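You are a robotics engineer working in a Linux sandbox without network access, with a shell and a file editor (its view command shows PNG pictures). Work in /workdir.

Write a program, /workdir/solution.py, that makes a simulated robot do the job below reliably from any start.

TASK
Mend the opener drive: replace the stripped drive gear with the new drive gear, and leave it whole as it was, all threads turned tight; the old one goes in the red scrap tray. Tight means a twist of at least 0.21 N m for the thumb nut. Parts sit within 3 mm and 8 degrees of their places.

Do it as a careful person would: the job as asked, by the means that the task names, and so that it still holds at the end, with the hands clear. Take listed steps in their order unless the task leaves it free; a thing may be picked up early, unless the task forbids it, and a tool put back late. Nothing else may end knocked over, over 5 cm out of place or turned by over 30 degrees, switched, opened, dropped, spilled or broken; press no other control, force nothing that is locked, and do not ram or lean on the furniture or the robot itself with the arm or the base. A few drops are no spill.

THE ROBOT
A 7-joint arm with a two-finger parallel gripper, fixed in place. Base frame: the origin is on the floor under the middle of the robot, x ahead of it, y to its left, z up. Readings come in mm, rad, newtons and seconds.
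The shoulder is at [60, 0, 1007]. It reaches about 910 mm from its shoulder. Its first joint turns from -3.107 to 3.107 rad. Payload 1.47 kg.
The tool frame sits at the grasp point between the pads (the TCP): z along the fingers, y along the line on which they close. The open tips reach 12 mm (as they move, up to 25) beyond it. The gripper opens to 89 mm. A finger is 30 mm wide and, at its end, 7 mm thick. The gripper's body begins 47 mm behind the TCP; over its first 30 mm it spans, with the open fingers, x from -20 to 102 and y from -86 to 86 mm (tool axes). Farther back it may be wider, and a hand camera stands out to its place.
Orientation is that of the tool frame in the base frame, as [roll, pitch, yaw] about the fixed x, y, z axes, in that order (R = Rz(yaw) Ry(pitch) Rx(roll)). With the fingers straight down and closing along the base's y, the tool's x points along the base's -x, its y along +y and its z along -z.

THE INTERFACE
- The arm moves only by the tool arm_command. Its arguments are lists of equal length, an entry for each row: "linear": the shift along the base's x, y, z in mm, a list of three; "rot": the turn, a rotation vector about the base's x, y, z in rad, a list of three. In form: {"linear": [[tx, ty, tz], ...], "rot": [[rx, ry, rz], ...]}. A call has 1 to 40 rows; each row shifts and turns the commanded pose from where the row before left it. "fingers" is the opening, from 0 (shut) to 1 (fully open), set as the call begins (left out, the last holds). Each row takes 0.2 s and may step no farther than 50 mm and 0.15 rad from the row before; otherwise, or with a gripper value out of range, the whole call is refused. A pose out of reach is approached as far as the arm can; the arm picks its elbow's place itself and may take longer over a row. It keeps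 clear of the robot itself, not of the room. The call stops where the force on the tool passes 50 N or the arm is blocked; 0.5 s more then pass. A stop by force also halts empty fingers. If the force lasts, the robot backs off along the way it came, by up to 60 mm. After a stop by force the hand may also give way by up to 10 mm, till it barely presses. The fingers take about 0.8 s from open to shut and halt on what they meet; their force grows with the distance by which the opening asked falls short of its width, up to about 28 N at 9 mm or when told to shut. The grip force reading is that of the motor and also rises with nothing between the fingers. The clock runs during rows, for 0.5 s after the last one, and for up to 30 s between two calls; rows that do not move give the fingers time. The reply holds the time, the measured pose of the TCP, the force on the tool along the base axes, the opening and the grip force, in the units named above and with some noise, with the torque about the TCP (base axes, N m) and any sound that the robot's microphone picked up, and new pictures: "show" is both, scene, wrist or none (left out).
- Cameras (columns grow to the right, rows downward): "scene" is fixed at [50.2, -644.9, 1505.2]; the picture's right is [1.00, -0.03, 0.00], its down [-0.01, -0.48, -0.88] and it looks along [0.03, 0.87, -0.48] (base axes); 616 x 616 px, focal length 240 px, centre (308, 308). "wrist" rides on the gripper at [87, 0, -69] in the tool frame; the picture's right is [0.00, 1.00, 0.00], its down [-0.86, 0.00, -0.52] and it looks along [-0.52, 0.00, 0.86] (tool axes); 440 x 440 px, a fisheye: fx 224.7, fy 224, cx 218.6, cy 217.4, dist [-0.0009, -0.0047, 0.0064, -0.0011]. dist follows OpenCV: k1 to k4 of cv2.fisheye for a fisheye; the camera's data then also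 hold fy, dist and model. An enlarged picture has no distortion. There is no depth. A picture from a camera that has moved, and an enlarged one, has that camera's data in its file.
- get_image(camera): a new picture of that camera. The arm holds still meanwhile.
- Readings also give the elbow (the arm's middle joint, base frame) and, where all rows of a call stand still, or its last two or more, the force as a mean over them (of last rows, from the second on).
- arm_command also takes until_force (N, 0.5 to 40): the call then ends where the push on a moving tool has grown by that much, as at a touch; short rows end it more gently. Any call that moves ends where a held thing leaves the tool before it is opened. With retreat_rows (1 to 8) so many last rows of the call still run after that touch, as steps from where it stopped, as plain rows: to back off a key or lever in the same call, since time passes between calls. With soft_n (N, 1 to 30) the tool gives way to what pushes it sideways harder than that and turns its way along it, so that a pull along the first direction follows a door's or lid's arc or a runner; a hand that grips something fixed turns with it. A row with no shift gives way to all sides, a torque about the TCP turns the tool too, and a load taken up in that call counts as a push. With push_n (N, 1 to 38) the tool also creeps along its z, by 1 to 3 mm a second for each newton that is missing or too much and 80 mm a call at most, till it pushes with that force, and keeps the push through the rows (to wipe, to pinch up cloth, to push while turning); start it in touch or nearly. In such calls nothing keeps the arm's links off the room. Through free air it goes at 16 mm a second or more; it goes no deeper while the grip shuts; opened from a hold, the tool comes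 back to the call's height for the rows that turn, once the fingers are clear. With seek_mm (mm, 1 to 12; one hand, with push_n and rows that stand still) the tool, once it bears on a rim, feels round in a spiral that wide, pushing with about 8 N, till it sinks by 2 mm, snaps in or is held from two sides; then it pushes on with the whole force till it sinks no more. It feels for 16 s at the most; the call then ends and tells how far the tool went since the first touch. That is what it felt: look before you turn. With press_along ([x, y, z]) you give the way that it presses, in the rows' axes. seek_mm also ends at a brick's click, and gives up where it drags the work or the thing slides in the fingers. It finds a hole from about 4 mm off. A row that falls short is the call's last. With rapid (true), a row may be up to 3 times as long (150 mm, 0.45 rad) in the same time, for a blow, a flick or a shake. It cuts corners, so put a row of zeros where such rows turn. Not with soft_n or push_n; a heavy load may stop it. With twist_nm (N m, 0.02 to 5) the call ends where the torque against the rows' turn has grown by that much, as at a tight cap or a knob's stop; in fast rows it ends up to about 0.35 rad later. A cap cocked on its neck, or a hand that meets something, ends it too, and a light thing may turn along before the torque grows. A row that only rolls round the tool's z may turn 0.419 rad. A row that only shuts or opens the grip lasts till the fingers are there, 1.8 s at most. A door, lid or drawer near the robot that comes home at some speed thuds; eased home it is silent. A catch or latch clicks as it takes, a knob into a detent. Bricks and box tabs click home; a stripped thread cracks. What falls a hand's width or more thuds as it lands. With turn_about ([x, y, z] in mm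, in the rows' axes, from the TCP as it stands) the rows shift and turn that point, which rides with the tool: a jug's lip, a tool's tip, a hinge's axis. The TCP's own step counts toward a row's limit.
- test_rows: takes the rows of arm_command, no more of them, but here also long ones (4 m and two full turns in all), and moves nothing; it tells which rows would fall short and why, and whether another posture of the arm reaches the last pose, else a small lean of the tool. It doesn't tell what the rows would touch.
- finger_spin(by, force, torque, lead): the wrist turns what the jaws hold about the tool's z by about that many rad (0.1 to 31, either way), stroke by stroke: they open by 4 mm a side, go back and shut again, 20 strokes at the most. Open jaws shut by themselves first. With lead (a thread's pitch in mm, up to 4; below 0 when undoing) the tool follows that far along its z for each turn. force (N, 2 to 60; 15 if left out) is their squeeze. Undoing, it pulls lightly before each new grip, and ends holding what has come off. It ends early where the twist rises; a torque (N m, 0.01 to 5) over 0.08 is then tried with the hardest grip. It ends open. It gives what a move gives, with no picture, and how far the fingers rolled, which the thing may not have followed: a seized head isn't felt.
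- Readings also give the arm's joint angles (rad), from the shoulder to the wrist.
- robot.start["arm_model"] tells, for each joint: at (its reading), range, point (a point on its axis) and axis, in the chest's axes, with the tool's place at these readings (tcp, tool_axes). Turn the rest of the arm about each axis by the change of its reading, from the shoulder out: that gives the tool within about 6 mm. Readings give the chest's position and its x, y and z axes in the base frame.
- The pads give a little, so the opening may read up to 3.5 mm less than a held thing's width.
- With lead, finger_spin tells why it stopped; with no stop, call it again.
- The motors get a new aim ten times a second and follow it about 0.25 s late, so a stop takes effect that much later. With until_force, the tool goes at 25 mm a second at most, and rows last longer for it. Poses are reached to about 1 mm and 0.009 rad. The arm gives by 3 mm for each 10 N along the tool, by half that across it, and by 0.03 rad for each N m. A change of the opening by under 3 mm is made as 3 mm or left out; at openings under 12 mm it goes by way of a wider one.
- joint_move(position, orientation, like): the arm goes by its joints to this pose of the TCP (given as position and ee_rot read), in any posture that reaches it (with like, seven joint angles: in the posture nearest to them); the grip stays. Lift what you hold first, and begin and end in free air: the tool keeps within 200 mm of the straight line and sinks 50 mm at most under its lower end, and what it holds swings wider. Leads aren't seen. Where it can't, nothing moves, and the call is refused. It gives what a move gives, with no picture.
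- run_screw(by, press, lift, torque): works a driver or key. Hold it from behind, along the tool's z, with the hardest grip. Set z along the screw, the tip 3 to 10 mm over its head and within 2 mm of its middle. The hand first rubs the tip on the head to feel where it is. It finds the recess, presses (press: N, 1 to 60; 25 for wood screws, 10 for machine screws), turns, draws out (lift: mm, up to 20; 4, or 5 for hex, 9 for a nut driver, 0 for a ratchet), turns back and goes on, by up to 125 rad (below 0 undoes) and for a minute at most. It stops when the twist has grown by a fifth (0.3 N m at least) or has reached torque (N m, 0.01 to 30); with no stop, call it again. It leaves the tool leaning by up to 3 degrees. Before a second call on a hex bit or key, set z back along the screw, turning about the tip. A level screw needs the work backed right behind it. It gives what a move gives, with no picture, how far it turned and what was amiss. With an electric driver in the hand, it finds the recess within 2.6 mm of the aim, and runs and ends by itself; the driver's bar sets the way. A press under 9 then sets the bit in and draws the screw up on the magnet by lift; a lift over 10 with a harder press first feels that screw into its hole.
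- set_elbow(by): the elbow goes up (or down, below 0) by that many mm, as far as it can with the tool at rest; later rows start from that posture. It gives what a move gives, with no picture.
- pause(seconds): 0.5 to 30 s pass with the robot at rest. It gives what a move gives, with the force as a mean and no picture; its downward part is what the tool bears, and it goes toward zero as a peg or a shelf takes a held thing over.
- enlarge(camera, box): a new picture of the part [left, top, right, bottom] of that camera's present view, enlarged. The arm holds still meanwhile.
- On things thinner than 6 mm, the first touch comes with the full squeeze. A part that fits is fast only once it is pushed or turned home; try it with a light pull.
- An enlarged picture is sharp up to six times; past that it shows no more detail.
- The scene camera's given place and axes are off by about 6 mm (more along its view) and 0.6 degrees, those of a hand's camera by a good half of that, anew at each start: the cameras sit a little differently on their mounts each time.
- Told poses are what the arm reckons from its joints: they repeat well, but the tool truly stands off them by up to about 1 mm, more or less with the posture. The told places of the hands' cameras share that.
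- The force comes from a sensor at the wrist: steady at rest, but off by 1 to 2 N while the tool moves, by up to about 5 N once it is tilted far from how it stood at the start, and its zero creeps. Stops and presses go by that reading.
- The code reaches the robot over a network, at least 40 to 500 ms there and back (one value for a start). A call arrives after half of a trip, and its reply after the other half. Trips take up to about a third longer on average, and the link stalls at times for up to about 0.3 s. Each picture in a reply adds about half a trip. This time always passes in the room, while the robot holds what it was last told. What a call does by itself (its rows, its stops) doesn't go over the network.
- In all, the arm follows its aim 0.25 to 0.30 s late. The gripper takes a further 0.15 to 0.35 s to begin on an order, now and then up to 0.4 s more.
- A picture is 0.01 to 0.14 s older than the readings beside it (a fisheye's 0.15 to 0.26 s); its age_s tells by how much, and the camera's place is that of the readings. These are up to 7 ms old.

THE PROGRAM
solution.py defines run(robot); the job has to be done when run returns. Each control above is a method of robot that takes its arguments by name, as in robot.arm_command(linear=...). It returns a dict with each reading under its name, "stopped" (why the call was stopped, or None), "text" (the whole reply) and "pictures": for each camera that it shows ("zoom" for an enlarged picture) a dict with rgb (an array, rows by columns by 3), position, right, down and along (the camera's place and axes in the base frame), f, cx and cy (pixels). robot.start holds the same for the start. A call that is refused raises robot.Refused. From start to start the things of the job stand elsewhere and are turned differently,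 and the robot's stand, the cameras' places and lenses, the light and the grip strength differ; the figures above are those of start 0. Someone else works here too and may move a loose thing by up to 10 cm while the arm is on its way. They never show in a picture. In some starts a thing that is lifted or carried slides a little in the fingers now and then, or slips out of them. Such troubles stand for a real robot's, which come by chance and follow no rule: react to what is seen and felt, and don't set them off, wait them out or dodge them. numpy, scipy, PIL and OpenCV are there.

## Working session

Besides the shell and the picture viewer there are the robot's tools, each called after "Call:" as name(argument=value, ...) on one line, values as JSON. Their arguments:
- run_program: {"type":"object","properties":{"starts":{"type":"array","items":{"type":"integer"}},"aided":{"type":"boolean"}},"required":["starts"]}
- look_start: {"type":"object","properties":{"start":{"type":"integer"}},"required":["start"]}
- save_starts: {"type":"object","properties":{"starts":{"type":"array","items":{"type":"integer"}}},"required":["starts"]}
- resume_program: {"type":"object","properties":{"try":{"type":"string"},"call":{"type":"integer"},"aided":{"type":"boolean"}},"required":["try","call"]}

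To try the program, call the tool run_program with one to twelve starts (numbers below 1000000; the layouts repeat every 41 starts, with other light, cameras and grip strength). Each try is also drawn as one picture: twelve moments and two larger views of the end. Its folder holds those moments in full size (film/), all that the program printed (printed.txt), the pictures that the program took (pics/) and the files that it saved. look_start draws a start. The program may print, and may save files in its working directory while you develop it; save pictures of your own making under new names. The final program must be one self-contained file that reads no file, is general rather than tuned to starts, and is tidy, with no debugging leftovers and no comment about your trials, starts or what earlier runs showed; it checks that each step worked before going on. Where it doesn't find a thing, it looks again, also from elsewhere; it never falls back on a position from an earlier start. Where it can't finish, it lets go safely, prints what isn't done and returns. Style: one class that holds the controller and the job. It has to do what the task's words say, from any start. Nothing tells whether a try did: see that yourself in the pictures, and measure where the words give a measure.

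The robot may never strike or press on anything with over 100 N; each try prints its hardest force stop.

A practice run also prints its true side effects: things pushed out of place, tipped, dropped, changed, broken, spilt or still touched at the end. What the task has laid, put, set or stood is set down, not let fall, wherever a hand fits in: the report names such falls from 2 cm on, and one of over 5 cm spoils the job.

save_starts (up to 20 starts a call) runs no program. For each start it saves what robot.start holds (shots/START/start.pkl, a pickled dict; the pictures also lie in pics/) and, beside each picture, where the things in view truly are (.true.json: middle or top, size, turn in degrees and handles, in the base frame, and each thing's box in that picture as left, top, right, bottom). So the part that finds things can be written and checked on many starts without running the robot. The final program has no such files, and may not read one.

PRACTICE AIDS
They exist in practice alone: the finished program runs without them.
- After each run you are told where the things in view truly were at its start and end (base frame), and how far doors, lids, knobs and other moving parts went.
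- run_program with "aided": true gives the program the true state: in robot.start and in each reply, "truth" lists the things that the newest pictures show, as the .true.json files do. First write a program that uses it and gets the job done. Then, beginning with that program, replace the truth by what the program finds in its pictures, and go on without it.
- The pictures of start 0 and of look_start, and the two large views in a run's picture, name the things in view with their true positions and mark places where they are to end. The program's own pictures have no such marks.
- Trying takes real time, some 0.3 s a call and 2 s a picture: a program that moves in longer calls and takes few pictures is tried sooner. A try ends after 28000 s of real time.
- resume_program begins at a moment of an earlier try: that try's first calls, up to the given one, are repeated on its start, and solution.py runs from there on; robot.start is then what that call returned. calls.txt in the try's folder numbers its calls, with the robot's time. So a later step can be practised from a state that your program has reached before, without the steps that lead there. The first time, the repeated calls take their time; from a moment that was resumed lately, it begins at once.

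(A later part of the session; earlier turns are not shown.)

```bash
cd /workdir; wc -l main.py; cat main.py | sed -n 1,420p
```

```text
1104 main.py
"""Mends the opener drive: takes the stack off the shaft, puts the stripped gear in the scrap tray,
builds the stack up again on the new gear and turns the thumb nut tight.

Lengths are in mm, angles in rad, forces in N and twists in N m. The drive's frame has its origin on
the bench under the shaft, u along the bracket and v away from the robot. The tool's heading is the
bearing in which its camera looks. A thing's foot is the middle of its underside.
"""
from types import SimpleNamespace as Record

import cv2
import numpy as np
from scipy.spatial.transform import Rotation

X, Y, Z = np.eye(3)
TAU = 2 * np.pi

# The arm and the gripper.
SHOULDER = np.array([60.0, 0.0, 1007.0])
ARM_LENGTH, HAND_LENGTH, WRIST_OFFSET = 643.0, 247.0, 76.0
FULL_OPENING = 89.0
FINGER_PLAY = 12.0      # how much wider than a part the jaws open
WRIST_SWING = 2.0       # how far the last joint is turned to either side in a stroke
FINGERS_DOWN = np.diag([-1.0, 1.0, -1.0])

# The drive; heights count from the bench.
BENCH_HEIGHT = 740.0    # for the first look only; it is measured afterwards
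BRACKET_TOP, SHAFT_TIP, CLEAR_HEIGHT, SURVEY_HEIGHT = 95.5, 122.8, 136.0, 265.0
TRAY_FLOOR = 4.0
THREAD_PITCH, THREAD_LENGTH = 1.5, 9.4
TWIST_AIM, TWIST_ENOUGH = 0.30, 0.24

GOOD_FIT = 0.55         # the share of a thing's edges that has to show where they belong
GLARE = np.log(200)     # the lightness from which a colour may be washed out


# ---------------------------------------------------------------- geometry

def wrap(angle, period=TAU):
    return (angle + period / 2) % period - period / 2


def turned(vector):
    """The rotation matrix of a rotation vector (or of many)."""
    return Rotation.from_rotvec(vector).as_matrix()


def turn_between(start, end):
    return Rotation.from_matrix(end @ start.T).as_rotvec()


def level(bearing):
    """The level unit vector at a bearing (or at many)."""
    return np.stack([np.cos(bearing), np.sin(bearing), np.zeros_like(bearing)], -1)


def bearing_of(vector):
    return np.arctan2(vector[1], vector[0])


def tilt_of(axes):
    return np.arccos(min(axes[2, 2], 1.0))


def span(half, step):
    return np.arange(-half, half + step / 2, step)


def grid(*axes):
    return np.stack(np.meshgrid(*axes, indexing='ij'), -1).reshape(-1, len(axes))


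def tool_axes(heading, pitch=0.0, roll=0.0):
    """The tool pointing down; pitch leans the fingers toward the heading."""
    return Rotation.from_euler('ZYX', [heading, -pitch, roll]).as_matrix() @ FINGERS_DOWN


def tip_reach(opening):
    """How far the finger tips stand out beyond the TCP at an opening."""
    return np.interp(opening, [0, 18, 30, 44, 60, 76, 89], [24.1, 25.2, 24.7, 23.4, 21.1, 16.9, 12.4])


def in_reach(tcp, tool):
    """Whether the arm reaches this pose (or these places of the TCP)."""
    arm = tcp - HAND_LENGTH * tool[:, 2] - SHOULDER
    along = arm @ tool[:, 2]
    return np.hypot(np.sqrt((arm ** 2).sum(-1) - along ** 2) - WRIST_OFFSET, along) < ARM_LENGTH


def wrist_angle(tcp, heading):
    """About where the last joint stands at this place (or these places) and heading."""
    return wrap(np.arctan2(tcp[..., 1] - SHOULDER[1], tcp[..., 0] - SHOULDER[0]) - heading - TAU / 2)


def hand_clearance(tcps, tool, opening, obstacles):
    """For each place of the TCP, how far the gripper and its camera stay from the obstacles' points."""
    x, y, z = np.moveaxis((obstacles - tcps[:, None]) @ tool, -1, 0)
    y, jaw, tip = np.abs(y), opening / 2, tip_reach(opening)
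    blocks = [(-15, 15, jaw - FINGER_PLAY / 2, jaw + 7, tip), (-15, 15, jaw, jaw + 14, tip - 10),
              (-16, 16, jaw, jaw + 30, -12), (-20, 20, jaw, jaw + 42, -30), (-35, 102, -80, 80, -47)]
    return np.min([np.max([back - x, x - front, inner - y, y - outer, z - end], 0).min(1)
                   for back, front, inner, outer, end in blocks], 0)


# ---------------------------------------------------------------- shapes
# An outline is a row of edge points with outward normals, in its thing's frame. It shows in a colour
# channel as a step of about the given size (outside less inside), read gap mm to either side of it.
# Where a wall under it faces the camera, the edge that shows is the foot of that wall.

def outline(points, normals, channel, step, gap, wall=0.0, signed=True):
    return Record(points=points, normals=normals, channel=channel, step=step, gap=gap, wall=wall, signed=signed)


def ring(radius, z, count=12):
    return level((np.arange(count) + 0.5) * TAU / count) * radius + Z * z


def circle(radius, z, channel, step, gap, count=24, x=0.0, **more):
    return outline(ring(radius, z, count) + X * x, ring(1, 0, count), channel, step, gap, **more)


def toothed(radius, depth, teeth, z, channel, step, **more):
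    angle = np.arange(4 * teeth) * TAU / (4 * teeth)
    normals = level(angle) + level(angle + TAU / 4) * (np.sin(teeth * angle) * depth * teeth / radius)[:, None]
    points = level(angle) * (radius + depth * np.cos(teeth * angle))[:, None] + Z * z
    return outline(points, normals / np.linalg.norm(normals, axis=1, keepdims=True), channel, step, 0.45, **more)


def oblong(length, width, z, channel, step, gap, pitch, **more):
    sides = ((X, length, width), (-X, length, width), (Y, width, length), (-Y, width, length))
    points, normals = zip(*[(normal * out / 2 + np.cross(Z, normal) * s + Z * z, normal) for normal, out, along in sides
                            for s in span(pitch * ((along / 2 - 4) // pitch), pitch)])
    return outline(np.array(points), np.array(normals), channel, step, gap, **more)


def slab(length, width, z, pitch=8):
    """Points that cover a level rectangle."""
    return grid(*[np.linspace(-side / 2, side / 2, int(side / pitch) + 2) for side in (length, width)], [z])


def drive_gear(label, rim, tints):
    return Record(
        label=label, height=36, radius=34, width=28, tips=24, seat=46.5, teeth=32, period=TAU / 2, stride=2.5,
        body=np.vstack([ring(34, 22, 32), ring(22, 22, 16), ring(14, 36), [Z * 36]]), face=ring(27, 22), tints=tints,
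        rough=[circle(6.75, 36, 'light', 0.3, 2.5), circle(6.75, 36, 'light', 0.3, 1.5), rim],
        exact=[circle(6.7, 36.2, 'light', 0.15, 0.6, 60), toothed(32.45, -1.67, 32, 22, 'light', -0.1)])


# Each part: its size, the width at which it is gripped, the finger tips' height over its foot, its seat on
# the drive, the turn after which it looks the same, the step of a search for it, points on its upper side,
# points on its face with their colours (channel, value, tolerance), and outlines for finding it and for measuring it.
BRACKET_ARMS = grid((-40, -30, 30, 40), (-9, 9), [0])
SHAPES = {
    'nut': Record(
        label='thumb nut', height=12, radius=15, width=30, tips=2, seat=112.5, teeth=24, period=TAU / 24, stride=2,
        body=np.vstack([ring(15, 12, 16), [Z * 12]]), face=ring(10, 12), tints=[('warm', -0.03, 0.17)],
        rough=[circle(5.8, 12, 'light', 0.25, 2), circle(14.7, 11.5, 'light', 0.08, 2, signed=False)],
        exact=[circle(5.45, 11.1, 'light', 0.15, 0.6, 30), toothed(14.3, 0.3, 24, 11.3, 'light', -0.1, wall=1.55),
               circle(12.95, 12, 'light', -0.1, 0.3, 60)]),
    'limit': Record(
        label='limit gear', height=16, radius=16, width=32, tips=2.5, seat=96.5, teeth=16, period=TAU / 16, stride=2,
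        body=np.vstack([ring(16, 16, 16), [Z * 16]]), face=ring(10, 16), tints=[('warm', -0.03, 0.17)],
        rough=[circle(7, 16, 'light', 0.1, 2.5), circle(14.8, 16, 'light', 0.4, 3, wall=16)],
        exact=[circle(6.72, 15.6, 'light', 0.08, 0.6, 60), toothed(14.4, 1.23, 16, 15.6, 'light', 0.1, signed=False)]),
    'bracket': Record(
        label='shaft bracket', height=10, radius=65, width=36, tips=1.5, seat=85.5, teeth=0, period=TAU / 2, stride=4,
        body=slab(126, 36, 10), face=BRACKET_ARMS + Z * 10, tints=[('warm', -0.45, 0.28)],
        rough=[oblong(126, 36, 10, 'warm', 0.2, 6, 9, wall=10), oblong(126, 36, 10, 'warm', 0.2, 3, 9, wall=10)],
        exact=[oblong(126, 36, 10, 'warm', 0.1, 0.8, 2, wall=10), circle(11.75, 10, 'light', 0.1, 0.6, 40, signed=False),
               circle(4.25, 10, 'light', 0.1, 0.6, x=-50, signed=False), circle(4.25, 10, 'light', 0.1, 0.6, x=50, signed=False)]),
    'bush': Record(
        label='bronze bushing', height=14, radius=14, width=22, tips=4.3, seat=82.5, teeth=0, period=TAU / 16, stride=1.5,
        body=np.vstack([ring(14, 3, 16), ring(11, 14)]),
        face=ring(8.4, 14), tints=[('warm', 0.55, 0.27), ('red', 0.2, 0.17)],
        rough=[circle(6.75, 14, 'light', 0.2, 1.6), circle(10.3, 14, 'light', 0.1, 1.6, signed=False)],
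        exact=[circle(6.75, 14, 'light', 0.15, 0.6, 60), circle(9.9, 14, 'light', -0.1, 0.5, 60),
               circle(14, 2.5, 'warm', -0.1, 0.6, 40, wall=2)]),
    'old': drive_gear('stripped drive gear', circle(32, 22, 'red', 0.06, 4.5, signed=False),
                      [('warm', 0.36, 0.22), ('red', 0.1, 0.13)]),
    'new': drive_gear('new drive gear', circle(32, 22, 'light', -0.1, 4.5), [('warm', 0.0, 0.17)]),
    'tray': Record(
        label='scrap tray', height=30, radius=90, teeth=0, period=TAU / 4, stride=5,
        body=np.vstack([oblong(side, side, 30, None, 0, 0, 6).points for side in (130, 122)] + [slab(110, 110, TRAY_FLOOR, 14)]),
        face=ring(52, TRAY_FLOOR), tints=[('red', 0.55, 0.3)],
        rough=[oblong(130, 130, 30, 'red', -0.2, 9, 14, wall=30), oblong(130, 130, 30, 'red', -0.2, 5, 14, wall=30)]),
}
STACK = ('nut', 'limit', 'bracket', 'bush', 'old')
DRIVE = Record(
    height=BRACKET_TOP, radius=100, period=TAU / 2, stride=4, face=BRACKET_ARMS + Z * BRACKET_TOP, tints=[('warm', -0.45, 0.28)],
    body=np.vstack([slab(160, 120, 18, 10), slab(126, 92, 40, 12), ring(6, SHAFT_TIP, 6)]
                   + [ring(7, 85, 6) + X * u for u in (-50, 50)] + [[[u, 0, 102]] for u in (-50, 50)]),
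    rough=[oblong(126, 36, BRACKET_TOP, 'warm', 0.2, 6, 9, wall=10), oblong(160, 120, 18, 'warm', -0.15, 8, 14, wall=18)],
    exact=[oblong(125.9, 35.9, BRACKET_TOP, 'warm', 0.1, 0.8, 2, wall=10), circle(4.1, SHAFT_TIP, 'light', -0.25, 0.6, 72)])


# ---------------------------------------------------------------- pictures

def project(view, points):
    """The pixels at which points of the base frame show."""
    x, y, z = np.moveaxis((points - view.eye) @ view.axes, -1, 0)
    lens = view.lens
    if lens.get('model') == 'fisheye':
        r = np.hypot(x, y) + 1e-9
        t = np.arctan2(r, z)
        scale = t * np.polyval([*lens['dist'][::-1], 1], t * t) / r
    else:
        scale = 1 / np.maximum(z, 1e-3)
    return np.stack([lens['cx'] + lens['f'] * scale * x, lens['cy'] + lens.get('fy', lens['f']) * scale * y], -1)


def remount(view, mount):
    """Corrects the told place of a camera by a shift and a turn in the tool's axes."""
    lens = view.lens
    view.eye = lens['position'] + view.tool @ mount[:3]
    view.axes = turned(view.tool @ mount[3:]) @ np.array([lens['right'], lens['down'], lens['along']]).T
    return view


def make_view(picture, tcp, tool, mount, opening=None):
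    """A picture as three channels whose steps hardly depend on the light. Given the opening, the gripper
    is blanked out."""
    view = remount(Record(lens=picture, tcp=tcp, tool=tool), mount)
    rgb = cv2.GaussianBlur(picture['rgb'].astype(np.float32), (0, 0), 0.8)
    if opening is not None:
        mask = np.zeros(rgb.shape[:2], np.uint8)
        jaw, tip = opening / 2 + 1, tip_reach(opening)
        finger = [(jaw, tip), (jaw + 9, tip), (jaw + 22, -10), (72, -36), (jaw, -47)]
        solids = [np.array([(x, side * y, z) for x in (-15, 16) for y, z in finger]) for side in (-1, 1)]
        for corners in solids + [grid((-25, 35), (y, y + 25), (-44, -75)) for y in range(-100, 100, 25)]:
            cv2.fillConvexPoly(mask, cv2.convexHull(project(view, corners @ tool.T + tcp).astype(np.int32)), 1)
        if picture.get('model') == 'fisheye':
            rows, columns = np.indices(mask.shape)
            mask[np.hypot(columns - picture['cx'], rows - picture['cy']) > 1.05 * picture['f']] = 1
        rgb[mask > 0] = np.nan
    r, g, b = np.moveaxis(rgb, -1, 0)
    view.channels = {'light': np.log((r + g + b) / 3 + 15), 'warm': (r - b) / (r + b + 20), 'red': (r - g) / (r + g + 20)}
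    return view


def read(view, channel, pixels):
    """The channel's values at these pixels; NaN where the picture shows nothing."""
    flat = pixels.reshape(-1, 2).astype(np.float32)
    rows = np.resize(flat, (len(flat) // 1024 + 1, 1024, 2))
    values = cv2.remap(view.channels[channel], rows, None, cv2.INTER_LINEAR, borderValue=np.nan)
    return values.ravel()[:len(flat)].reshape(pixels.shape[:-1])


def placed(points, foot, axes):
    """A thing's points in the base frame, for one pose or many."""
    return points @ np.swapaxes(axes, -1, -2) + foot[..., None, :]


def placed_outline(view, line, foot, axes):
    points, normals = placed(line.points, foot, axes), line.normals @ np.swapaxes(axes, -1, -2)
    if line.wall:
        facing = ((view.eye - points) * normals).sum(-1, keepdims=True) > 0
        points = points - facing * line.wall * axes[..., None, :, 2]
    return points, normals


def seen_mean(values):
    """The mean over the last axis; it counts for less where under half of the values are seen."""
    return np.nansum(values, -1) / np.maximum(np.isfinite(values).sum(-1), values.shape[-1] / 2)


def tint_match(view, points, channel, value, tolerance):
    """How well the colour at each point matches, from 0 to 1; glare may hide any colour."""
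    pixels = project(view, points)
    match = 1 / (1 + ((read(view, channel, pixels) - value) / tolerance) ** 6)
    return np.maximum(match, 0.8 * (read(view, 'light', pixels) > GLARE))


def colour_likeness(view, shape, feet, axes):
    """How well a shape's colours show at each of many poses, from 0 to 1."""
    return np.prod([seen_mean(tint_match(view, placed(shape.face, feet, axes), *tint)) for tint in shape.tints], 0)


def likeness(view, lines, feet, axes):
    """How well the outlines show at each of many poses, from 0 to 1."""
    scores = []
    for line in lines:
        points, normals = placed_outline(view, line, feet, axes)
        inner, outer = (read(view, line.channel, project(view, points + side * line.gap * normals)) for side in (-1, 1))
        rise = np.tanh((outer - inner) / line.step)
        scores.append(seen_mean(rise if line.signed else np.abs(rise)))
    return np.prod(np.clip(scores, 0, 1), 0) ** (1 / len(lines))


def search(view, shape, centre, half):
    """The likeliest places of a shape that stands level at the centre's height, within half of it."""
    offsets = grid(span(half, shape.stride), span(half, shape.stride), [0])
    feet, large = centre + offsets[np.linalg.norm(offsets, axis=1) < 1.15 * half], shape.radius > 40
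    probes = ring(np.hypot(*shape.face[0, :2]), shape.face[0, 2], 10 if large else 4)
    for tint in shape.tints:
        feet = feet[(tint_match(view, feet[:, None] + probes, *tint) > 0.17).sum(1) >= (2 if large else 3)]
    if not len(feet):
        return []
    turns = turned(np.outer(np.arange(0, shape.period, 0.1) if large else [0.0], Z))
    scores = np.hstack([[likeness(view, shape.rough, some, axes) * colour_likeness(view, shape, some, axes) for axes in turns]
                        for some in np.array_split(feet, len(feet) // 2000 + 1)])
    best, places = scores.max(0), []
    while len(places) < 4 and best.max() > 0:
        k = np.argmax(best)
        places.append(Record(score=best[k], foot=feet[k], axes=turns[np.argmax(scores[:, k])]))
        best[np.linalg.norm(feet - feet[k], axis=1) < shape.radius] = 0
    return places


def find_edges(view, line, foot, axes, reach):
    """Looks for an outline's edge up to reach mm to both sides of it. Gives the points (in the thing's
    frame) whose edge shows, the edge's pixels, its normals in mm per pixel and how many points are in view."""
    points, normals = placed_outline(view, line, foot, axes)
    pixels = project(view, points)
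    along = project(view, points + 0.1 * np.cross(axes[:, 2], normals)) - pixels
    across = along[:, ::-1] * [1, -1] / (np.linalg.norm(along, axis=1, keepdims=True) + 1e-12)
    across *= np.sign((across * (project(view, points + 0.1 * normals) - pixels)).sum(1, keepdims=True))
    size = np.linalg.norm(points - view.eye, axis=1).mean() / view.lens['f']
    half = np.ceil(max(reach / size, 1.5))
    offsets = span(half + 2, 0.5)
    profile = read(view, line.channel, pixels[:, None] + offsets[:, None] * across[:, None])
    rise = (profile[:, 6:] - profile[:, :-6]) / line.step
    visible = np.isfinite(rise).all(1)
    rise, offsets = np.nan_to_num(rise if line.signed else np.abs(rise)), offsets[3:-3]
    peaks = rise[:, 1:-1] * (rise[:, 1:-1] >= np.maximum(rise[:, :-2], rise[:, 2:]))
    best = np.argmax(peaks * np.exp(-0.5 * (offsets[1:-1] / half) ** 2), 1) + 1
    before, peak, after = (rise[np.arange(len(best)), best + k] for k in (-1, 0, 1))
    shift = offsets[best] + 0.25 * np.clip((before - after) / np.minimum(before - 2 * peak + after, -1e-9), -2, 2)
    good = visible & (peak > 0.4) & (peak >= before) & (peak >= after)
    return Record(view=view, points=((points - foot) @ axes)[good], pixels=(pixels + shift[:, None] * across)[good],
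                  across=across[good] * size, visible=visible.sum())


def misfits(found, foot, axes):
    """How far, in mm, the found edges lie from where this pose would put them."""
    return np.concatenate([((project(edges.view, placed(edges.points, foot, axes)) - edges.pixels) * edges.across).sum(1)
                           for edges in found])


def adjust(errors_of, values, guess, slack, scale):
    """Least squares that pays little heed to errors over scale and holds the values within slack of the guess."""
    for _ in range(8):
        errors = errors_of(values)
        slopes = np.stack([(errors_of(values + step) - errors) * 1e3 for step in np.diag(slack) * 1e-3])
        weighted = slopes * 4 / (1 + (errors / scale) ** 2)
        pull = weighted @ errors + (values - guess) / slack
        values = values - slack * np.linalg.solve(weighted @ slopes.T + np.eye(len(values)), pull)
    return values


def moved(shape, place, values):
    """The pose after a shift of the part's top, a tilt about it and a turn about the part's own axis."""
    axes = turned(values[..., 3:5] @ [X, Y]) @ place.axes @ turned(values[..., 5:] * Z)
    return place.foot + values[..., :3] + (place.axes[:, 2] - axes[..., 2]) * shape.height, axes


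def fit_part(view, shape, pose_of, guess, slack):
    """Fits a part's edges. pose_of(values) gives its foot and axes, the last value being its turn about its
    own axis. Gives the pose, with the share of the edges that fit it as its score."""
    def refit(values, lines, reach, centre, room):
        found = [find_edges(view, line, *pose_of(values), reach) for line in lines]
        return found, adjust(lambda trial: misfits(found, *pose_of(trial)), values, centre, room, reach / 3)

    values, reaches = np.array(guess, float), (1.2 * shape.stride, 0.6 * shape.stride, 0.8, 0.6)
    if shape.teeth:
        for reach in reaches[:3]:
            _, values = refit(values, shape.exact[:1], reach, values, 0.04 * slack)
        foot, axes = pose_of(values)
        turns = span(0.5, 1 / 12) * TAU / shape.teeth
        values[-1] += turns[np.argmax(likeness(view, shape.exact[1:2], foot, axes @ turned(np.outer(turns, Z))))]
        reaches = (1.0, 0.7, 0.5)
    for reach in reaches:
        found, values = refit(values, shape.exact, reach, np.append(guess[:-1], values[-1]), slack)
    foot, axes = pose_of(values)
    expected = max(sum(edges.visible for edges in found), 0.4 * sum(len(line.points) for line in shape.exact))
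    return Record(foot=foot, axes=axes, score=(np.abs(misfits(found, foot, axes)) < 0.3).sum() / expected)


def best_fit(view, shape, pose_of, tried, slack, lines):
    """The fit that starts from the expected pose, unless one from the likeliest of the tried ones is clearly better."""
    scores = likeness(view, lines, *pose_of(tried))
    starts = [np.zeros(6)]
    for _ in range(5):
        starts.append(tried[np.argmax(scores)])
        scores[(np.abs(tried - starts[-1]) < [3, 3, 3, 0.1, 0.1, 0.1]).all(1)] = 0
    fits = [fit_part(view, shape, pose_of, start, np.array(slack)) for start in starts]
    return max(fits, key=lambda fit: fit.score + 0.06 * (fit is fits[0]))


def along_slot(view, place):
    """A drive gear's axes with x along the dark line that marks its slot; that lies between two teeth."""
    turns = np.arange(16) * TAU / 32
    line = grid(np.r_[-22:-15, 16:23], [0], [21])
    left, middle, right = (read(view, 'light', project(view, placed(line + Y * y, place.foot, place.axes @ turned(np.outer(turns, Z)))))
                           for y in (-2.5, 0, 2.5))
    return place.axes @ turned(Z * turns[np.argmax(np.nansum(np.clip(np.minimum(left, right) - middle, 0, 0.5), 1))])


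class Mechanic:
    """Drives the arm, keeps track of where the parts are, and does the job.

    InterruptedError means that a part left the fingers, RuntimeError that the job can't go on."""

    def __init__(self, robot):
        self.robot, self.reply = robot, robot.start
        self.aim, self.aim_tool = self.tcp, self.tool   # the commanded pose
        self.at_rest = True
        self.mount = np.zeros(6)                        # the measured error of the hand camera's told place
        self.origin, self.bearing = np.zeros(3), 0.0    # the drive's frame
        self.places = {}                                # foot and axes of each thing that is not in the hand
        self.mounted = set()                            # the parts that are on the shaft
        self.held, self.hold = None, None               # the part in the hand, and its pose in the tool frame
        self.taken = []                                 # points where something unknown was in the way

    # ------------------------------------------------------------ the arm

    @property
    def tcp(self):
        return np.array(self.reply['position'])

    @property
    def tool(self):
```

```bash
cd /workdir; cat main.py | sed -n 421,900p
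```

```text
        return Rotation.from_euler('xyz', self.reply['ee_rot']).as_matrix()

    @property
    def force(self):
        return np.array(self.reply['force'])

    @property
    def wrist(self):
        return self.reply['joint angles'][6]

    @property
    def heading(self):
        return self.angles(self.tool)[0]

    def at(self, u, v, height):
        """A point of the drive's frame in the base frame."""
        return self.origin + turned(Z * self.bearing) @ [u, v, height]

    def angles(self, tool):
        """Heading, pitch and roll, the heading within the half turns to either side of the wrist's middle."""
        heading, pitch, roll = Rotation.from_matrix(tool @ FINGERS_DOWN).as_euler('ZYX')
        middle = self.bearing - TAU / 4
        return np.array([middle + wrap(heading - middle), -pitch, roll])

    def send(self, shifts, turns, **options):
        """Runs rows and keeps track of the commanded pose. Tells whether they were stopped."""
        self.reply = self.robot.arm_command(linear=np.array(shifts).tolist(), rot=np.array(turns).tolist(), **options)
        self.at_rest = False
        stop, total = self.reply['stopped'] or '', np.sum(shifts, 0)
        if "row's line" in stop:
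            self.aim = self.aim + total * ((self.tcp - self.aim) @ total) / max(total @ total, 1e-9)
        elif stop or 'out of reach' in self.reply['text']:
            self.aim, self.aim_tool = self.tcp, self.tool
        else:
            self.aim = self.aim + total
            for turn in turns:
                self.aim_tool = turned(turn) @ self.aim_tool
        if self.held and ('left the tool' in stop or self.reply['grip_width'] < SHAPES[self.held].width - 8):
            raise InterruptedError
        return bool(stop)

    def glide(self, tcp, tool, step, **options):
        """Moves straight to a pose, drawing in where the way leaves the arm's reach. Tells whether it was stopped."""
        start, end = np.append(self.aim, self.angles(self.aim_tool)), np.append(tcp, self.angles(tool))
        count = int(max(np.linalg.norm((end - start)[:3]) / step, np.linalg.norm((end - start)[3:]) / 0.13)) + 1
        points, tools = [self.aim], [self.aim_tool]
        for pose in np.linspace(start, end, count + 1)[1:]:
            point, axes = pose[:3], tool_axes(*pose[3:])
            while not in_reach(point, axes):
                point = point - level(bearing_of(point - SHOULDER))
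            points.append(point)
            tools.append(axes)
        shifts, turns = np.diff(points, axis=0), [turn_between(*pair) for pair in zip(tools, tools[1:])]
        return any(self.send(shifts[k:k + 40], turns[k:k + 40], **options) for k in range(0, count, 40))

    def settle(self):
        """In free air, brings the tracked command back near the measured pose. Tells whether it had strayed."""
        shift, turn = self.aim - self.tcp, turn_between(self.tool, self.aim_tool)
        self.aim, self.aim_tool = self.tcp + np.clip(shift, -0.6, 0.6), turned(np.clip(turn, -0.006, 0.006)) @ self.tool
        return np.abs(shift).max() > 0.9 or np.abs(turn).max() > 0.009

    def go(self, tcp, tool=None, step=25, **options):
        """Moves to a pose in free air. With until_force, tells whether it touched something on the way."""
        tool = self.aim_tool if tool is None else tool
        for _ in range(2):
            if self.glide(tcp, tool, step, **options):
                if 'until_force' not in options:
                    raise RuntimeError('the arm ran into something')
                return True
            if not self.settle():
                break
        return False

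    def shift(self, by, wait=0):
        """A short move from the commanded pose, for a hand that is under load."""
        self.send([by] + [0 * Z] * wait, [0 * Z] * (wait + 1))

    def feel(self, height, force, step=2):
        """Moves up or down by that much. Tells whether it was stopped by that force."""
        return self.glide(self.aim + Z * height, self.aim_tool, step, until_force=force)

    def roll(self, angle, rise=0.0, step=0.3, wait=0, **options):
        """Turns the upright hand about its own axis, counterclockwise from above. Tells whether it was stopped."""
        count = int(abs(angle) / step) + 1
        return self.send([Z * rise / count] * count + [0 * Z] * wait,
                         [-self.aim_tool[:, 2] * angle / count] * count + [0 * Z] * wait, **options)

    def swing(self, angle, rise=0.0, **options):
        """Turns the hand about the shaft, however it leans. Tells whether it was stopped."""
        count = int(abs(angle) / 0.14) + 1
        arms = turned(np.outer(np.linspace(0, angle, count + 1), Z)) @ (self.aim - self.origin)
        return self.send(np.diff(arms, axis=0) + Z * rise / count, [Z * angle / count] * count, **options)

    def travel_height(self):
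        """The TCP's height at which the fingers and what they hold pass over the drive."""
        return self.origin[2] + CLEAR_HEIGHT + max(self.hold.foot[2] if self.held else 0, 27)

    def rise(self, step=12):
        if self.aim[2] < self.travel_height() - 2:
            self.go(np.append(self.aim[:2], self.travel_height()), step=step)

    def travel(self, tcp, tool, **options):
        """Goes up if need be, and across to the pose or to above it."""
        self.rise()
        self.go(np.append(tcp[:2], max(tcp[2], self.travel_height())), tool, 20 if self.held else 30, **options)

    def open_jaws(self, opening):
        self.held = None
        self.send([0 * Z], [0 * Z], fingers=opening / FULL_OPENING)

    def close_jaws(self, name):
        """Grips; tells whether the jaws stopped at the part's width."""
        self.send([0 * Z], [0 * Z], fingers=0.0)
        return -4.5 < self.reply['grip_width'] - SHAPES[name].width < 2.5

    def pause(self, seconds=0.5):
        self.reply, self.at_rest = self.robot.pause(seconds=seconds), True

    # ------------------------------------------------------------ seeing

    def look(self, point=None, radius=0.0):
        """A picture of the hand's camera; given a point, enlarged to show that far round it."""
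        if not self.at_rest:
            self.pause()
        if point is None:
            picture = self.robot.get_image(camera='wrist')['pictures']['wrist']
        else:
            start = self.robot.start
            start_tool = Rotation.from_euler('xyz', start['ee_rot']).as_matrix()
            camera = remount(Record(lens=start['pictures']['wrist'], tool=start_tool), self.mount)
            point_then = start['position'] + start_tool @ self.tool.T @ (point - self.tcp)
            size = camera.lens['rgb'].shape[0]
            half = int(np.clip(camera.lens['f'] * np.arctan(radius / np.linalg.norm(point_then - camera.eye)), size / 12 + 1, size / 3))
            x, y = np.clip(project(camera, point_then), half, size - half).astype(int).tolist()
            picture = self.robot.enlarge(camera='wrist', box=[x - half, y - half, x + half, y + half])['pictures']['zoom']
        return make_view(picture, self.tcp, self.tool, self.mount, self.reply['grip_width'])

    def jump(self, tcp, heading):
        """Goes by the joints to a pose high over the bench, with the elbow up and the wrist unwound."""
        tool = tool_axes(heading)
        while not in_reach(tcp, tool):
            tcp = tcp - level(bearing_of(tcp - SHOULDER))
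        posture = [bearing_of(tcp - SHOULDER), 0.3, 0, 1.4, 0, 1.4, wrist_angle(tcp, heading)]
        try:
            self.reply = self.robot.joint_move(position=tcp.tolist(), like=[float(angle) for angle in posture],
                                               orientation=Rotation.from_matrix(tool).as_euler('xyz').tolist())
            self.aim, self.aim_tool, self.at_rest = tcp, tool, False
            self.settle()
        except self.robot.Refused:
            self.go(tcp, tool)

    def drive_in(self, view, least):
        """Takes the drive's frame from a view; tells whether that shows it well enough."""
        found = search(view, DRIVE, SHOULDER * [1, 1, 0] + Z * BENCH_HEIGHT, 720)
        if not found or found[0].score < least:
            return False
        square = bearing_of(found[0].foot - SHOULDER) - TAU / 4
        self.origin, self.bearing = found[0].foot, square + wrap(bearing_of(found[0].axes[:, 0]) - square, TAU / 2)
        return True

    def first_views(self):
        """The pictures of the start, then looks to all sides from high up."""
        pictures, tcp, tool = self.robot.start['pictures'], self.tcp, self.tool
        yield make_view(pictures['wrist'], tcp, tool, self.mount, self.reply['grip_width'])
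        yield make_view(pictures['scene'], tcp, tool, self.mount)
        for bearing in bearing_of(tcp - SHOULDER) + np.array([0.0, -0.7, 0.7, -1.4, 1.4]):
            self.bearing = bearing - TAU / 4
            self.jump(SHOULDER + level(bearing) * 450 + Z * 120, self.bearing)
            yield self.look()

    def find_drive(self):
        """Finds the drive, makes sure of it from above, and measures it."""
        for view in self.first_views():
            if self.drive_in(view, 0.35):
                self.jump(self.at(0, -60, SURVEY_HEIGHT + 20), self.bearing)
                if self.drive_in(self.look(), 0.45) and self.calibrate():
                    self.mounted = set(STACK)
                    self.places = {name: self.seat(name) for name in STACK}
                    return
        raise RuntimeError('the drive was not found')

    def calibrate(self):
        """Looks at the drive from all round, and fits its frame together with the error of the camera's mount."""
        views = []
        for u, v, height, turn, pitch, roll in (
                (0, -60, 265, 0, 0, 0), (0, 0, 220, 0, 0, 0), (0, 0, 162, 0, 0, 0), (-30, 0, 185, 0, 0.35, 0),
                (30, 0, 195, 0, -0.35, 0), (0, -30, 195, -1.6, 0, 0.3), (0, 0, 162, -1.6, 0, 0),
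                (30, 0, 195, -1.6, 0, -0.3), (0, 0, 162, -3.14, 0, 0), (0, -40, 220, -3.14, 0, 0)):
            self.go(self.at(u, v, height), tool_axes(self.bearing + turn, pitch, roll), fingers=1.0)
            views.append(self.look(self.at(0, 0, 105), 68))

        def errors_of(trial):
            for view in views:
                remount(view, trial[:6])
            return misfits(found, trial[6:9], turned(Z * trial[9]))

        values = guess = np.r_[np.zeros(6), self.origin, self.bearing]
        slack = np.array([4, 4, 4, 0.01, 0.01, 0.01, 10, 10, 10, 0.1])
        for reach, lines in ((9, 1), (4, 1), (1.5, 1), (1, 2), (0.7, 2)):
            found = [find_edges(remount(view, values[:6]), line, values[6:9], turned(Z * values[9]), reach)
                     for view in views for line in DRIVE.exact[:lines]]
            values = adjust(errors_of, values, guess, slack, reach / 3)
        if (np.abs(errors_of(values)) < 0.4).sum() < 0.4 * max(sum(edges.visible for edges in found), 1000):
            self.go(self.at(0, -60, SURVEY_HEIGHT), tool_axes(self.bearing))
            return False
        self.mount, self.origin, self.bearing = values[:6], values[6:9], values[9]
        return True

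    def seat(self, name):
        return Record(foot=self.at(0, 0, SHAPES[name].seat), axes=turned(Z * self.bearing))

    def inspect(self, name, place):
        """Measures a loose part near where it seems to be, in an enlarged picture. None if it isn't there."""
        shape = SHAPES[name]
        top = place.foot + place.axes[:, 2] * shape.height
        view = self.look(top - Z * shape.height / 3, shape.radius + 14)
        ray = (top - view.eye) / (top - view.eye)[2]
        sideways, tilts = span(3 * shape.stride, shape.stride), span(0.3, 0.15)
        tried = grid(sideways, sideways, span(16, 8), tilts, tilts, [0])
        tried[:, :3] = tried[:, :3] * [1, 1, 0] + tried[:, 2:3] * ray
        fit = best_fit(view, shape, lambda values: moved(shape, place, values), tried, [6, 6, 8, 0.2, 0.2, 0.3], shape.rough)
        top = fit.foot + fit.axes[:, 2] * shape.height
        lying = Record(foot=top + (self.origin[2] + shape.height - top[2]) * ray - Z * shape.height,
                       axes=turned(Z * bearing_of(fit.axes[:, 0])))
        flat = fit_part(view, shape, lambda values: moved(shape, lying, values), np.zeros(6), np.array([6, 6, 0.4, 1e-3, 1e-3, 0.3]))
        fit = flat if flat.score > fit.score - 0.12 else fit
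        if (fit.score + 0.25 * likeness(view, shape.rough, fit.foot, fit.axes) < GOOD_FIT + 0.2 or self.claimed(name, fit)
                or colour_likeness(view, shape, fit.foot, fit.axes) < 0.4 or fit.foot[2] < self.origin[2] - 6):
            return None
        if name in ('old', 'new'):
            fit.axes = along_slot(view, fit)
        return fit

    def claimed(self, name, place):
        """Whether another part is known to stand there."""
        return any(np.linalg.norm(place.foot - other.foot) < 9 for label, other in self.places.items() if label not in (name, 'tray'))

    def confirm(self, name, found, least):
        """Notes a thing at the first of the found places that stands a closer look. Tells whether one did."""
        for place in sorted(found, key=lambda place: -place.score)[:5]:
            if name == 'tray':
                place = place if place.score > 0.6 else None
            else:
                place = self.inspect(name, place) if place.score > least and not self.claimed(name, place) else None
            if place is not None:
                self.note(name, place)
                return True
        return False

    def sight(self, name, centre, half, heights=(0,)):
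        """Searches the bench round a point from where the hand is, and the drive at the further heights."""
        centre = np.append(centre[:2], self.origin[2])
        view = self.look(centre, half) if half < 200 else self.look()
        found = search(view, SHAPES[name], centre, half)
        for height in heights[1:]:
            found += search(view, SHAPES[name], self.at(0, 0, height), 90)
        return self.confirm(name, found, 0.4)

    def note(self, name, place):
        """Notes a thing's place, turned by its symmetry to be as near as can be to how it last stood."""
        if name in self.places:
            turn = bearing_of(self.places[name].axes[:, 0]) - bearing_of(place.axes[:, 0])
            place.axes = place.axes @ turned(Z * (turn if name == 'bush' else turn - wrap(turn, SHAPES[name].period)))
        self.places[name] = place

    def locate(self, name, fallen=False):
        """Finds a loose thing: where it was last, or else anywhere round the drive."""
        heights = (0, 30, 65, 100) if fallen else (0,)
        if name in self.places:
            foot = self.places[name].foot
            opening = FULL_OPENING if name == 'tray' else SHAPES[name].width + FINGER_PLAY
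            self.travel(np.append(foot[:2], self.origin[2] + (230 if name == 'tray' else 0)), tool_axes(self.bearing),
                        fingers=opening / FULL_OPENING)
            if self.sight(name, foot, 150 if name == 'tray' else 110, heights):
                return
        for u, v, turn in ((100, -60, -3.14), (0, -60, 0), (-140, -70, -3.14), (0, 30, -1.57), (140, 20, -3.14),
                           (-100, -130, -1.57), (180, -110, 0), (-200, 0, 0)):
            self.travel(self.at(u, v, SURVEY_HEIGHT), tool_axes(self.bearing + turn), fingers=1.0)
            if self.sight(name, self.tcp, 300, heights):
                return
        raise RuntimeError(f'the {SHAPES[name].label} was not found')

    def notice_moves(self):
        """Takes a picture and notes the loose things that it plainly shows elsewhere. Tells whether there are any."""
        view, moves = self.look(), False
        for name, last in list(self.places.items()):
            if name not in self.mounted and name != 'old':
                found = search(view, SHAPES[name], np.append(last.foot[:2], self.origin[2]), 120)
                if not any(place.score > 0.4 and np.linalg.norm(place.foot - last.foot) < 10 for place in found):
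                    moves |= self.confirm(name, found, 0.7)
        return moves

    def on_shaft(self, name):
        """Looks for a part on the shaft, at its seat or higher. Gives its place, or None."""
        shape, seat = SHAPES[name], self.seat(name)
        self.travel(self.origin, tool_axes(self.bearing), fingers=1.0)
        view = self.look(self.at(0, 0, (shape.seat + SHAFT_TIP) / 2 + 5), shape.radius + 12 + (SHAFT_TIP - shape.seat) / 4)
        tilts = span(0.1, 0.1)
        tried = grid([0], [0], np.arange(-2, SHAFT_TIP + 2 - shape.seat), tilts, tilts, [0])
        fit = best_fit(view, shape, lambda values: moved(shape, seat, values), tried, [0.4, 0.4, 5, 0.03, 0.03, 0.3], shape.rough + shape.exact[:1])
        return fit if fit.score > 0.85 * GOOD_FIT and np.linalg.norm((fit.foot - self.origin)[:2]) < 3 else None

    def measure_hold(self):
        """Measures how the part sits between the fingers. Tells whether it could be made out."""
        shape, hold = SHAPES[self.held], self.hold
        view = self.look(self.tcp + self.tool @ (hold.foot + hold.axes[:, 2] * shape.height / 2), min(shape.radius + 13, 50))

        def pose_of(values):
            foot, axes = moved(shape, hold, values)
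            return view.tcp + foot @ view.tool.T, view.tool @ axes

        tried = grid(span(10, 1), [-hold.foot[1]], np.arange(-4, 11, 2), [0], span(0.42, 0.07), [0])
        slack = [8, 1, 8, 0.02, 0.3, 0.3 if shape.teeth else 0.02]
        fit = best_fit(view, shape, pose_of, tried, slack, shape.rough + shape.exact[:1])
        if fit.score > GOOD_FIT:
            self.hold = Record(foot=view.tool.T @ (fit.foot - view.tcp), axes=view.tool.T @ fit.axes)
        return fit.score > GOOD_FIT

    # ------------------------------------------------------------ planning

    def obstacles(self, without, above):
        """Points on the upper sides of all that is known to stand higher than that."""
        bodies = [placed(SHAPES[name].body, place.foot, place.axes) for name, place in self.places.items() if name != without]
        points = np.vstack(bodies + self.taken + [placed(DRIVE.body, self.origin, turned(Z * self.bearing))])
        return points[points[:, 2] > above + 1.5]

    def awkwardness(self, tcps, heading, tool, opening, obstacles):
        """What speaks against each of these poses: little room, reach, the wrist's turn, a camera at the bench's back."""
        room = hand_clearance(tcps, tool, opening, obstacles)
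        back = (tcps + tool[:, 0] * 100 - self.origin) @ level(self.bearing + TAU / 4)
        lifted = tcps * [1, 1, 0] + Z * (self.origin[2] + CLEAR_HEIGHT + 35)
        possible = in_reach(tcps, tool) & in_reach(lifted, tool) & (np.abs(wrist_angle(tcps, heading)) < 2.25)
        return np.maximum(10 - room, 0) + 4 * np.maximum(3 - room, 0) + 0.08 * np.maximum(back - 90, 0) + 1000 * ~possible

    def grasp(self, name, place, heading, lean):
        """The tool's pose that grips a part."""
        shape, up = SHAPES[name], place.axes[:, 2]
        tool = turned(np.cross(Z, up)) @ tool_axes(heading, lean)
        tips = place.foot + up * (shape.tips + 15 * abs(np.sin(lean)))
        return tips - tool[:, 2] * tip_reach(shape.width), tool

    def plan_grasp(self, name):
        """The heading and lean with which a loose part is best gripped."""
        shape, place = SHAPES[name], self.places[name]
        yaw, obstacles, options = bearing_of(place.axes[:, 0]), self.obstacles(name, place.foot[2]), []
        liked = self.bearing if name in ('old', 'new', 'nut') else yaw
        for heading in liked + np.arange(0, TAU, TAU / 2 if name == 'bracket' else TAU / 32):
            for lean in (0.0, -0.15, 0.15, -0.28, 0.28, -0.4, 0.4):
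                tcp, tool = self.grasp(name, place, heading, lean)
                cost = self.awkwardness(tcp[None], heading, tool, shape.width + FINGER_PLAY, obstacles)[0]
                options.append((cost + 60 * abs(lean) + abs(wrap(heading - liked)), heading, lean))
        cost, heading, lean = min(options)
        if cost > 1000:
            raise RuntimeError(f'the {shape.label} lies out of reach')
        return heading, lean

    def hold_pitch(self):
        """The tool's pitch at which the held part is level."""
        return np.arctan(self.hold.axes[0, 2] / self.hold.axes[2, 2])

    def carrying(self, foot, heading, lean=0.0):
        """The tool's pose that puts the held part's foot there (or at each of many places), level but for the lean."""
        tool = tool_axes(heading, self.hold_pitch() + lean)
        return foot - tool @ self.hold.foot, tool

    def crowding(self, name, feet, heading, obstacles):
        """What speaks against a part's standing at each of these places: its neighbours and its distance from the drive."""
        x, y, _ = np.moveaxis(np.abs((obstacles - feet[:, None]) @ turned(Z * heading)), -1, 0)
        room = (np.maximum(x - 63, y - 18) if name == 'bracket' else np.hypot(x, y) - SHAPES[name].radius).min(1)
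        return 0.5 * np.maximum(26 - room, 0) + 10 * np.maximum(8 - room, 0) + 0.02 * np.linalg.norm(feet - self.at(-40, -60, 0), axis=1)

    def bench_spots(self, name, heading):
        """Places on the bench before and beside the drive at which a part, turned that way, is well within its edges."""
        ends = np.abs(level(heading - self.bearing)[:2]) * (45 if name == 'bracket' else 0)
        spots = grid(np.arange(-140, 206 - ends[0], 7), np.arange(-145 + ends[1], 41 - ends[1], 7), [0])
        return placed(spots, self.origin, turned(Z * self.bearing))

    def plan_spot(self, in_tray):
        """Where, with which heading and with which lean the held part is best set down."""
        name, options = self.held, []
        obstacles = self.obstacles(name, self.origin[2] + TRAY_FLOOR * in_tray)
        if 'bracket' in self.mounted:
            feet = self.bench_spots('bracket', self.bearing)
            kept = feet[np.argmin(self.crowding('bracket', feet, self.bearing, obstacles) + 0.05 * (feet @ -level(self.bearing)))]
            obstacles = np.vstack([obstacles, placed(SHAPES['bracket'].body, kept, turned(Z * self.bearing))])
        for turn in (0.0, -TAU / 4, -TAU / 2):
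            heading = self.bearing + turn
            if in_tray:
                feet = placed(grid(span(18, 6), span(18, 6), [TRAY_FLOOR]), self.places['tray'].foot, self.places['tray'].axes)
            else:
                feet = self.bench_spots(name, heading)
            crowding = self.crowding(name, feet, heading, obstacles)
            feet, crowding = feet[np.argsort(crowding)[:300]], np.sort(crowding)[:300]
            for lean in (0.0, -0.15, -0.3) if in_tray else (0.0,):
                tcps, tool = self.carrying(feet, heading, lean)
                costs = crowding + self.awkwardness(tcps, heading, tool, SHAPES[name].width + FINGER_PLAY, obstacles)
                options.append((costs.min() + 60 * abs(lean) + 2 * abs(turn), feet[np.argmin(costs)], heading, lean))
        cost, foot, heading, lean = min(options, key=lambda option: option[0])
        if cost > 1000:
            raise RuntimeError(f'there is no place within reach for the {SHAPES[name].label}')
        return foot, heading, lean

    def fitting_heading(self):
        """The heading, easy for the wrist, at which the held part is turned as it was on the drive."""
        if self.held == 'nut':
            return self.stroke_heading(-WRIST_SWING)
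        period = SHAPES[self.held].period
        heading = self.bearing - bearing_of((self.carrying(self.origin, 0.0)[1] @ self.hold.axes)[:, 0])
        headings = heading + period * np.array(sorted(range(-8, 9), key=abs))
        return headings[np.argmax(np.abs(wrist_angle(self.origin, headings)) < 2.1)]

    def stroke_heading(self, wrist):
        """The heading over the shaft at which the last joint stands at that angle."""
        return bearing_of(self.origin - SHOULDER) - TAU / 2 - wrist

    # ------------------------------------------------------------ handling

    def take_hold(self, name):
        """Notes that the part is now in the hand, where the jaws have centred it."""
        place = self.places.pop(name)
        self.mounted.discard(name)
        self.held = name
        self.hold = Record(foot=self.tool.T @ (place.foot - self.tcp) * [1, 0, 1], axes=self.tool.T @ place.axes)

    def held_place(self):
        return Record(foot=self.tcp + self.tool @ self.hold.foot, axes=self.tool @ self.hold.axes)

    def held_height(self):
        return self.held_place().foot[2] - self.origin[2]

    def release(self):
        name = self.held
        self.places[name] = self.held_place()
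        self.open_jaws(SHAPES[name].width + FINGER_PLAY)
        self.rise(step=20)

    def pick(self, name):
        """Grips a part, on the shaft or wherever it was just seen, and lifts it. Tells whether it is in the hand."""
        shape, loose = SHAPES[name], name not in self.mounted
        if name == 'nut' and not loose:
            return self.unscrew()
        heading, lean = self.plan_grasp(name) if loose else (bearing_of(self.places[name].axes[:, 0]), 0.0)
        tcp, tool = self.grasp(name, self.places[name], heading, lean)
        self.travel(tcp, tool, fingers=(shape.width + FINGER_PLAY) / FULL_OPENING)
        if loose:
            self.go(tcp + Z * 50, tool, step=20)
            place = self.inspect(name, self.places[name])
            if place is None:
                return False
            self.note(name, place)
            heading += (name == 'bracket') * wrap(bearing_of(place.axes[:, 0]) - heading, TAU / 2)
            tcp, tool = self.grasp(name, place, heading, lean)
        if self.go(tcp, tool, step=5, until_force=8) and self.tcp[2] > tcp[2] + 2.5:
            return False
        if not self.close_jaws(name):
            self.open_jaws(shape.width + FINGER_PLAY)
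            return False
        self.take_hold(name)
        self.rise(step=6)
        return True

    def set_down(self, in_tray=False):
        """Stands the held part on a free spot of the bench, or in the tray."""
        foot, heading, lean = self.plan_spot(in_tray)
        for _ in range(6):
            self.travel(*self.carrying(foot, heading, lean))
            if not self.notice_moves():
                self.go(*self.carrying(foot + Z * 50, heading, lean), step=15)
                touched = self.go(*self.carrying(foot + Z * 12, heading, lean), step=5, until_force=6)
                if not touched:
                    touched = self.feel(-20, 3, step=1.5)
                if touched and self.held_place().foot[2] < foot[2] + 7 + 35 * abs(lean):
                    return self.release()
                self.taken.append(foot + slab(40, 40, 40))
            foot, heading, lean = self.plan_spot(in_tray)
        raise RuntimeError(f'no free place was found for the {SHAPES[self.held].label}')

    def slide_on(self, seat):
        """Lowers the held part along the shaft to that height, easing it free where it binds. Tells whether it got there."""
        free = self.force
```

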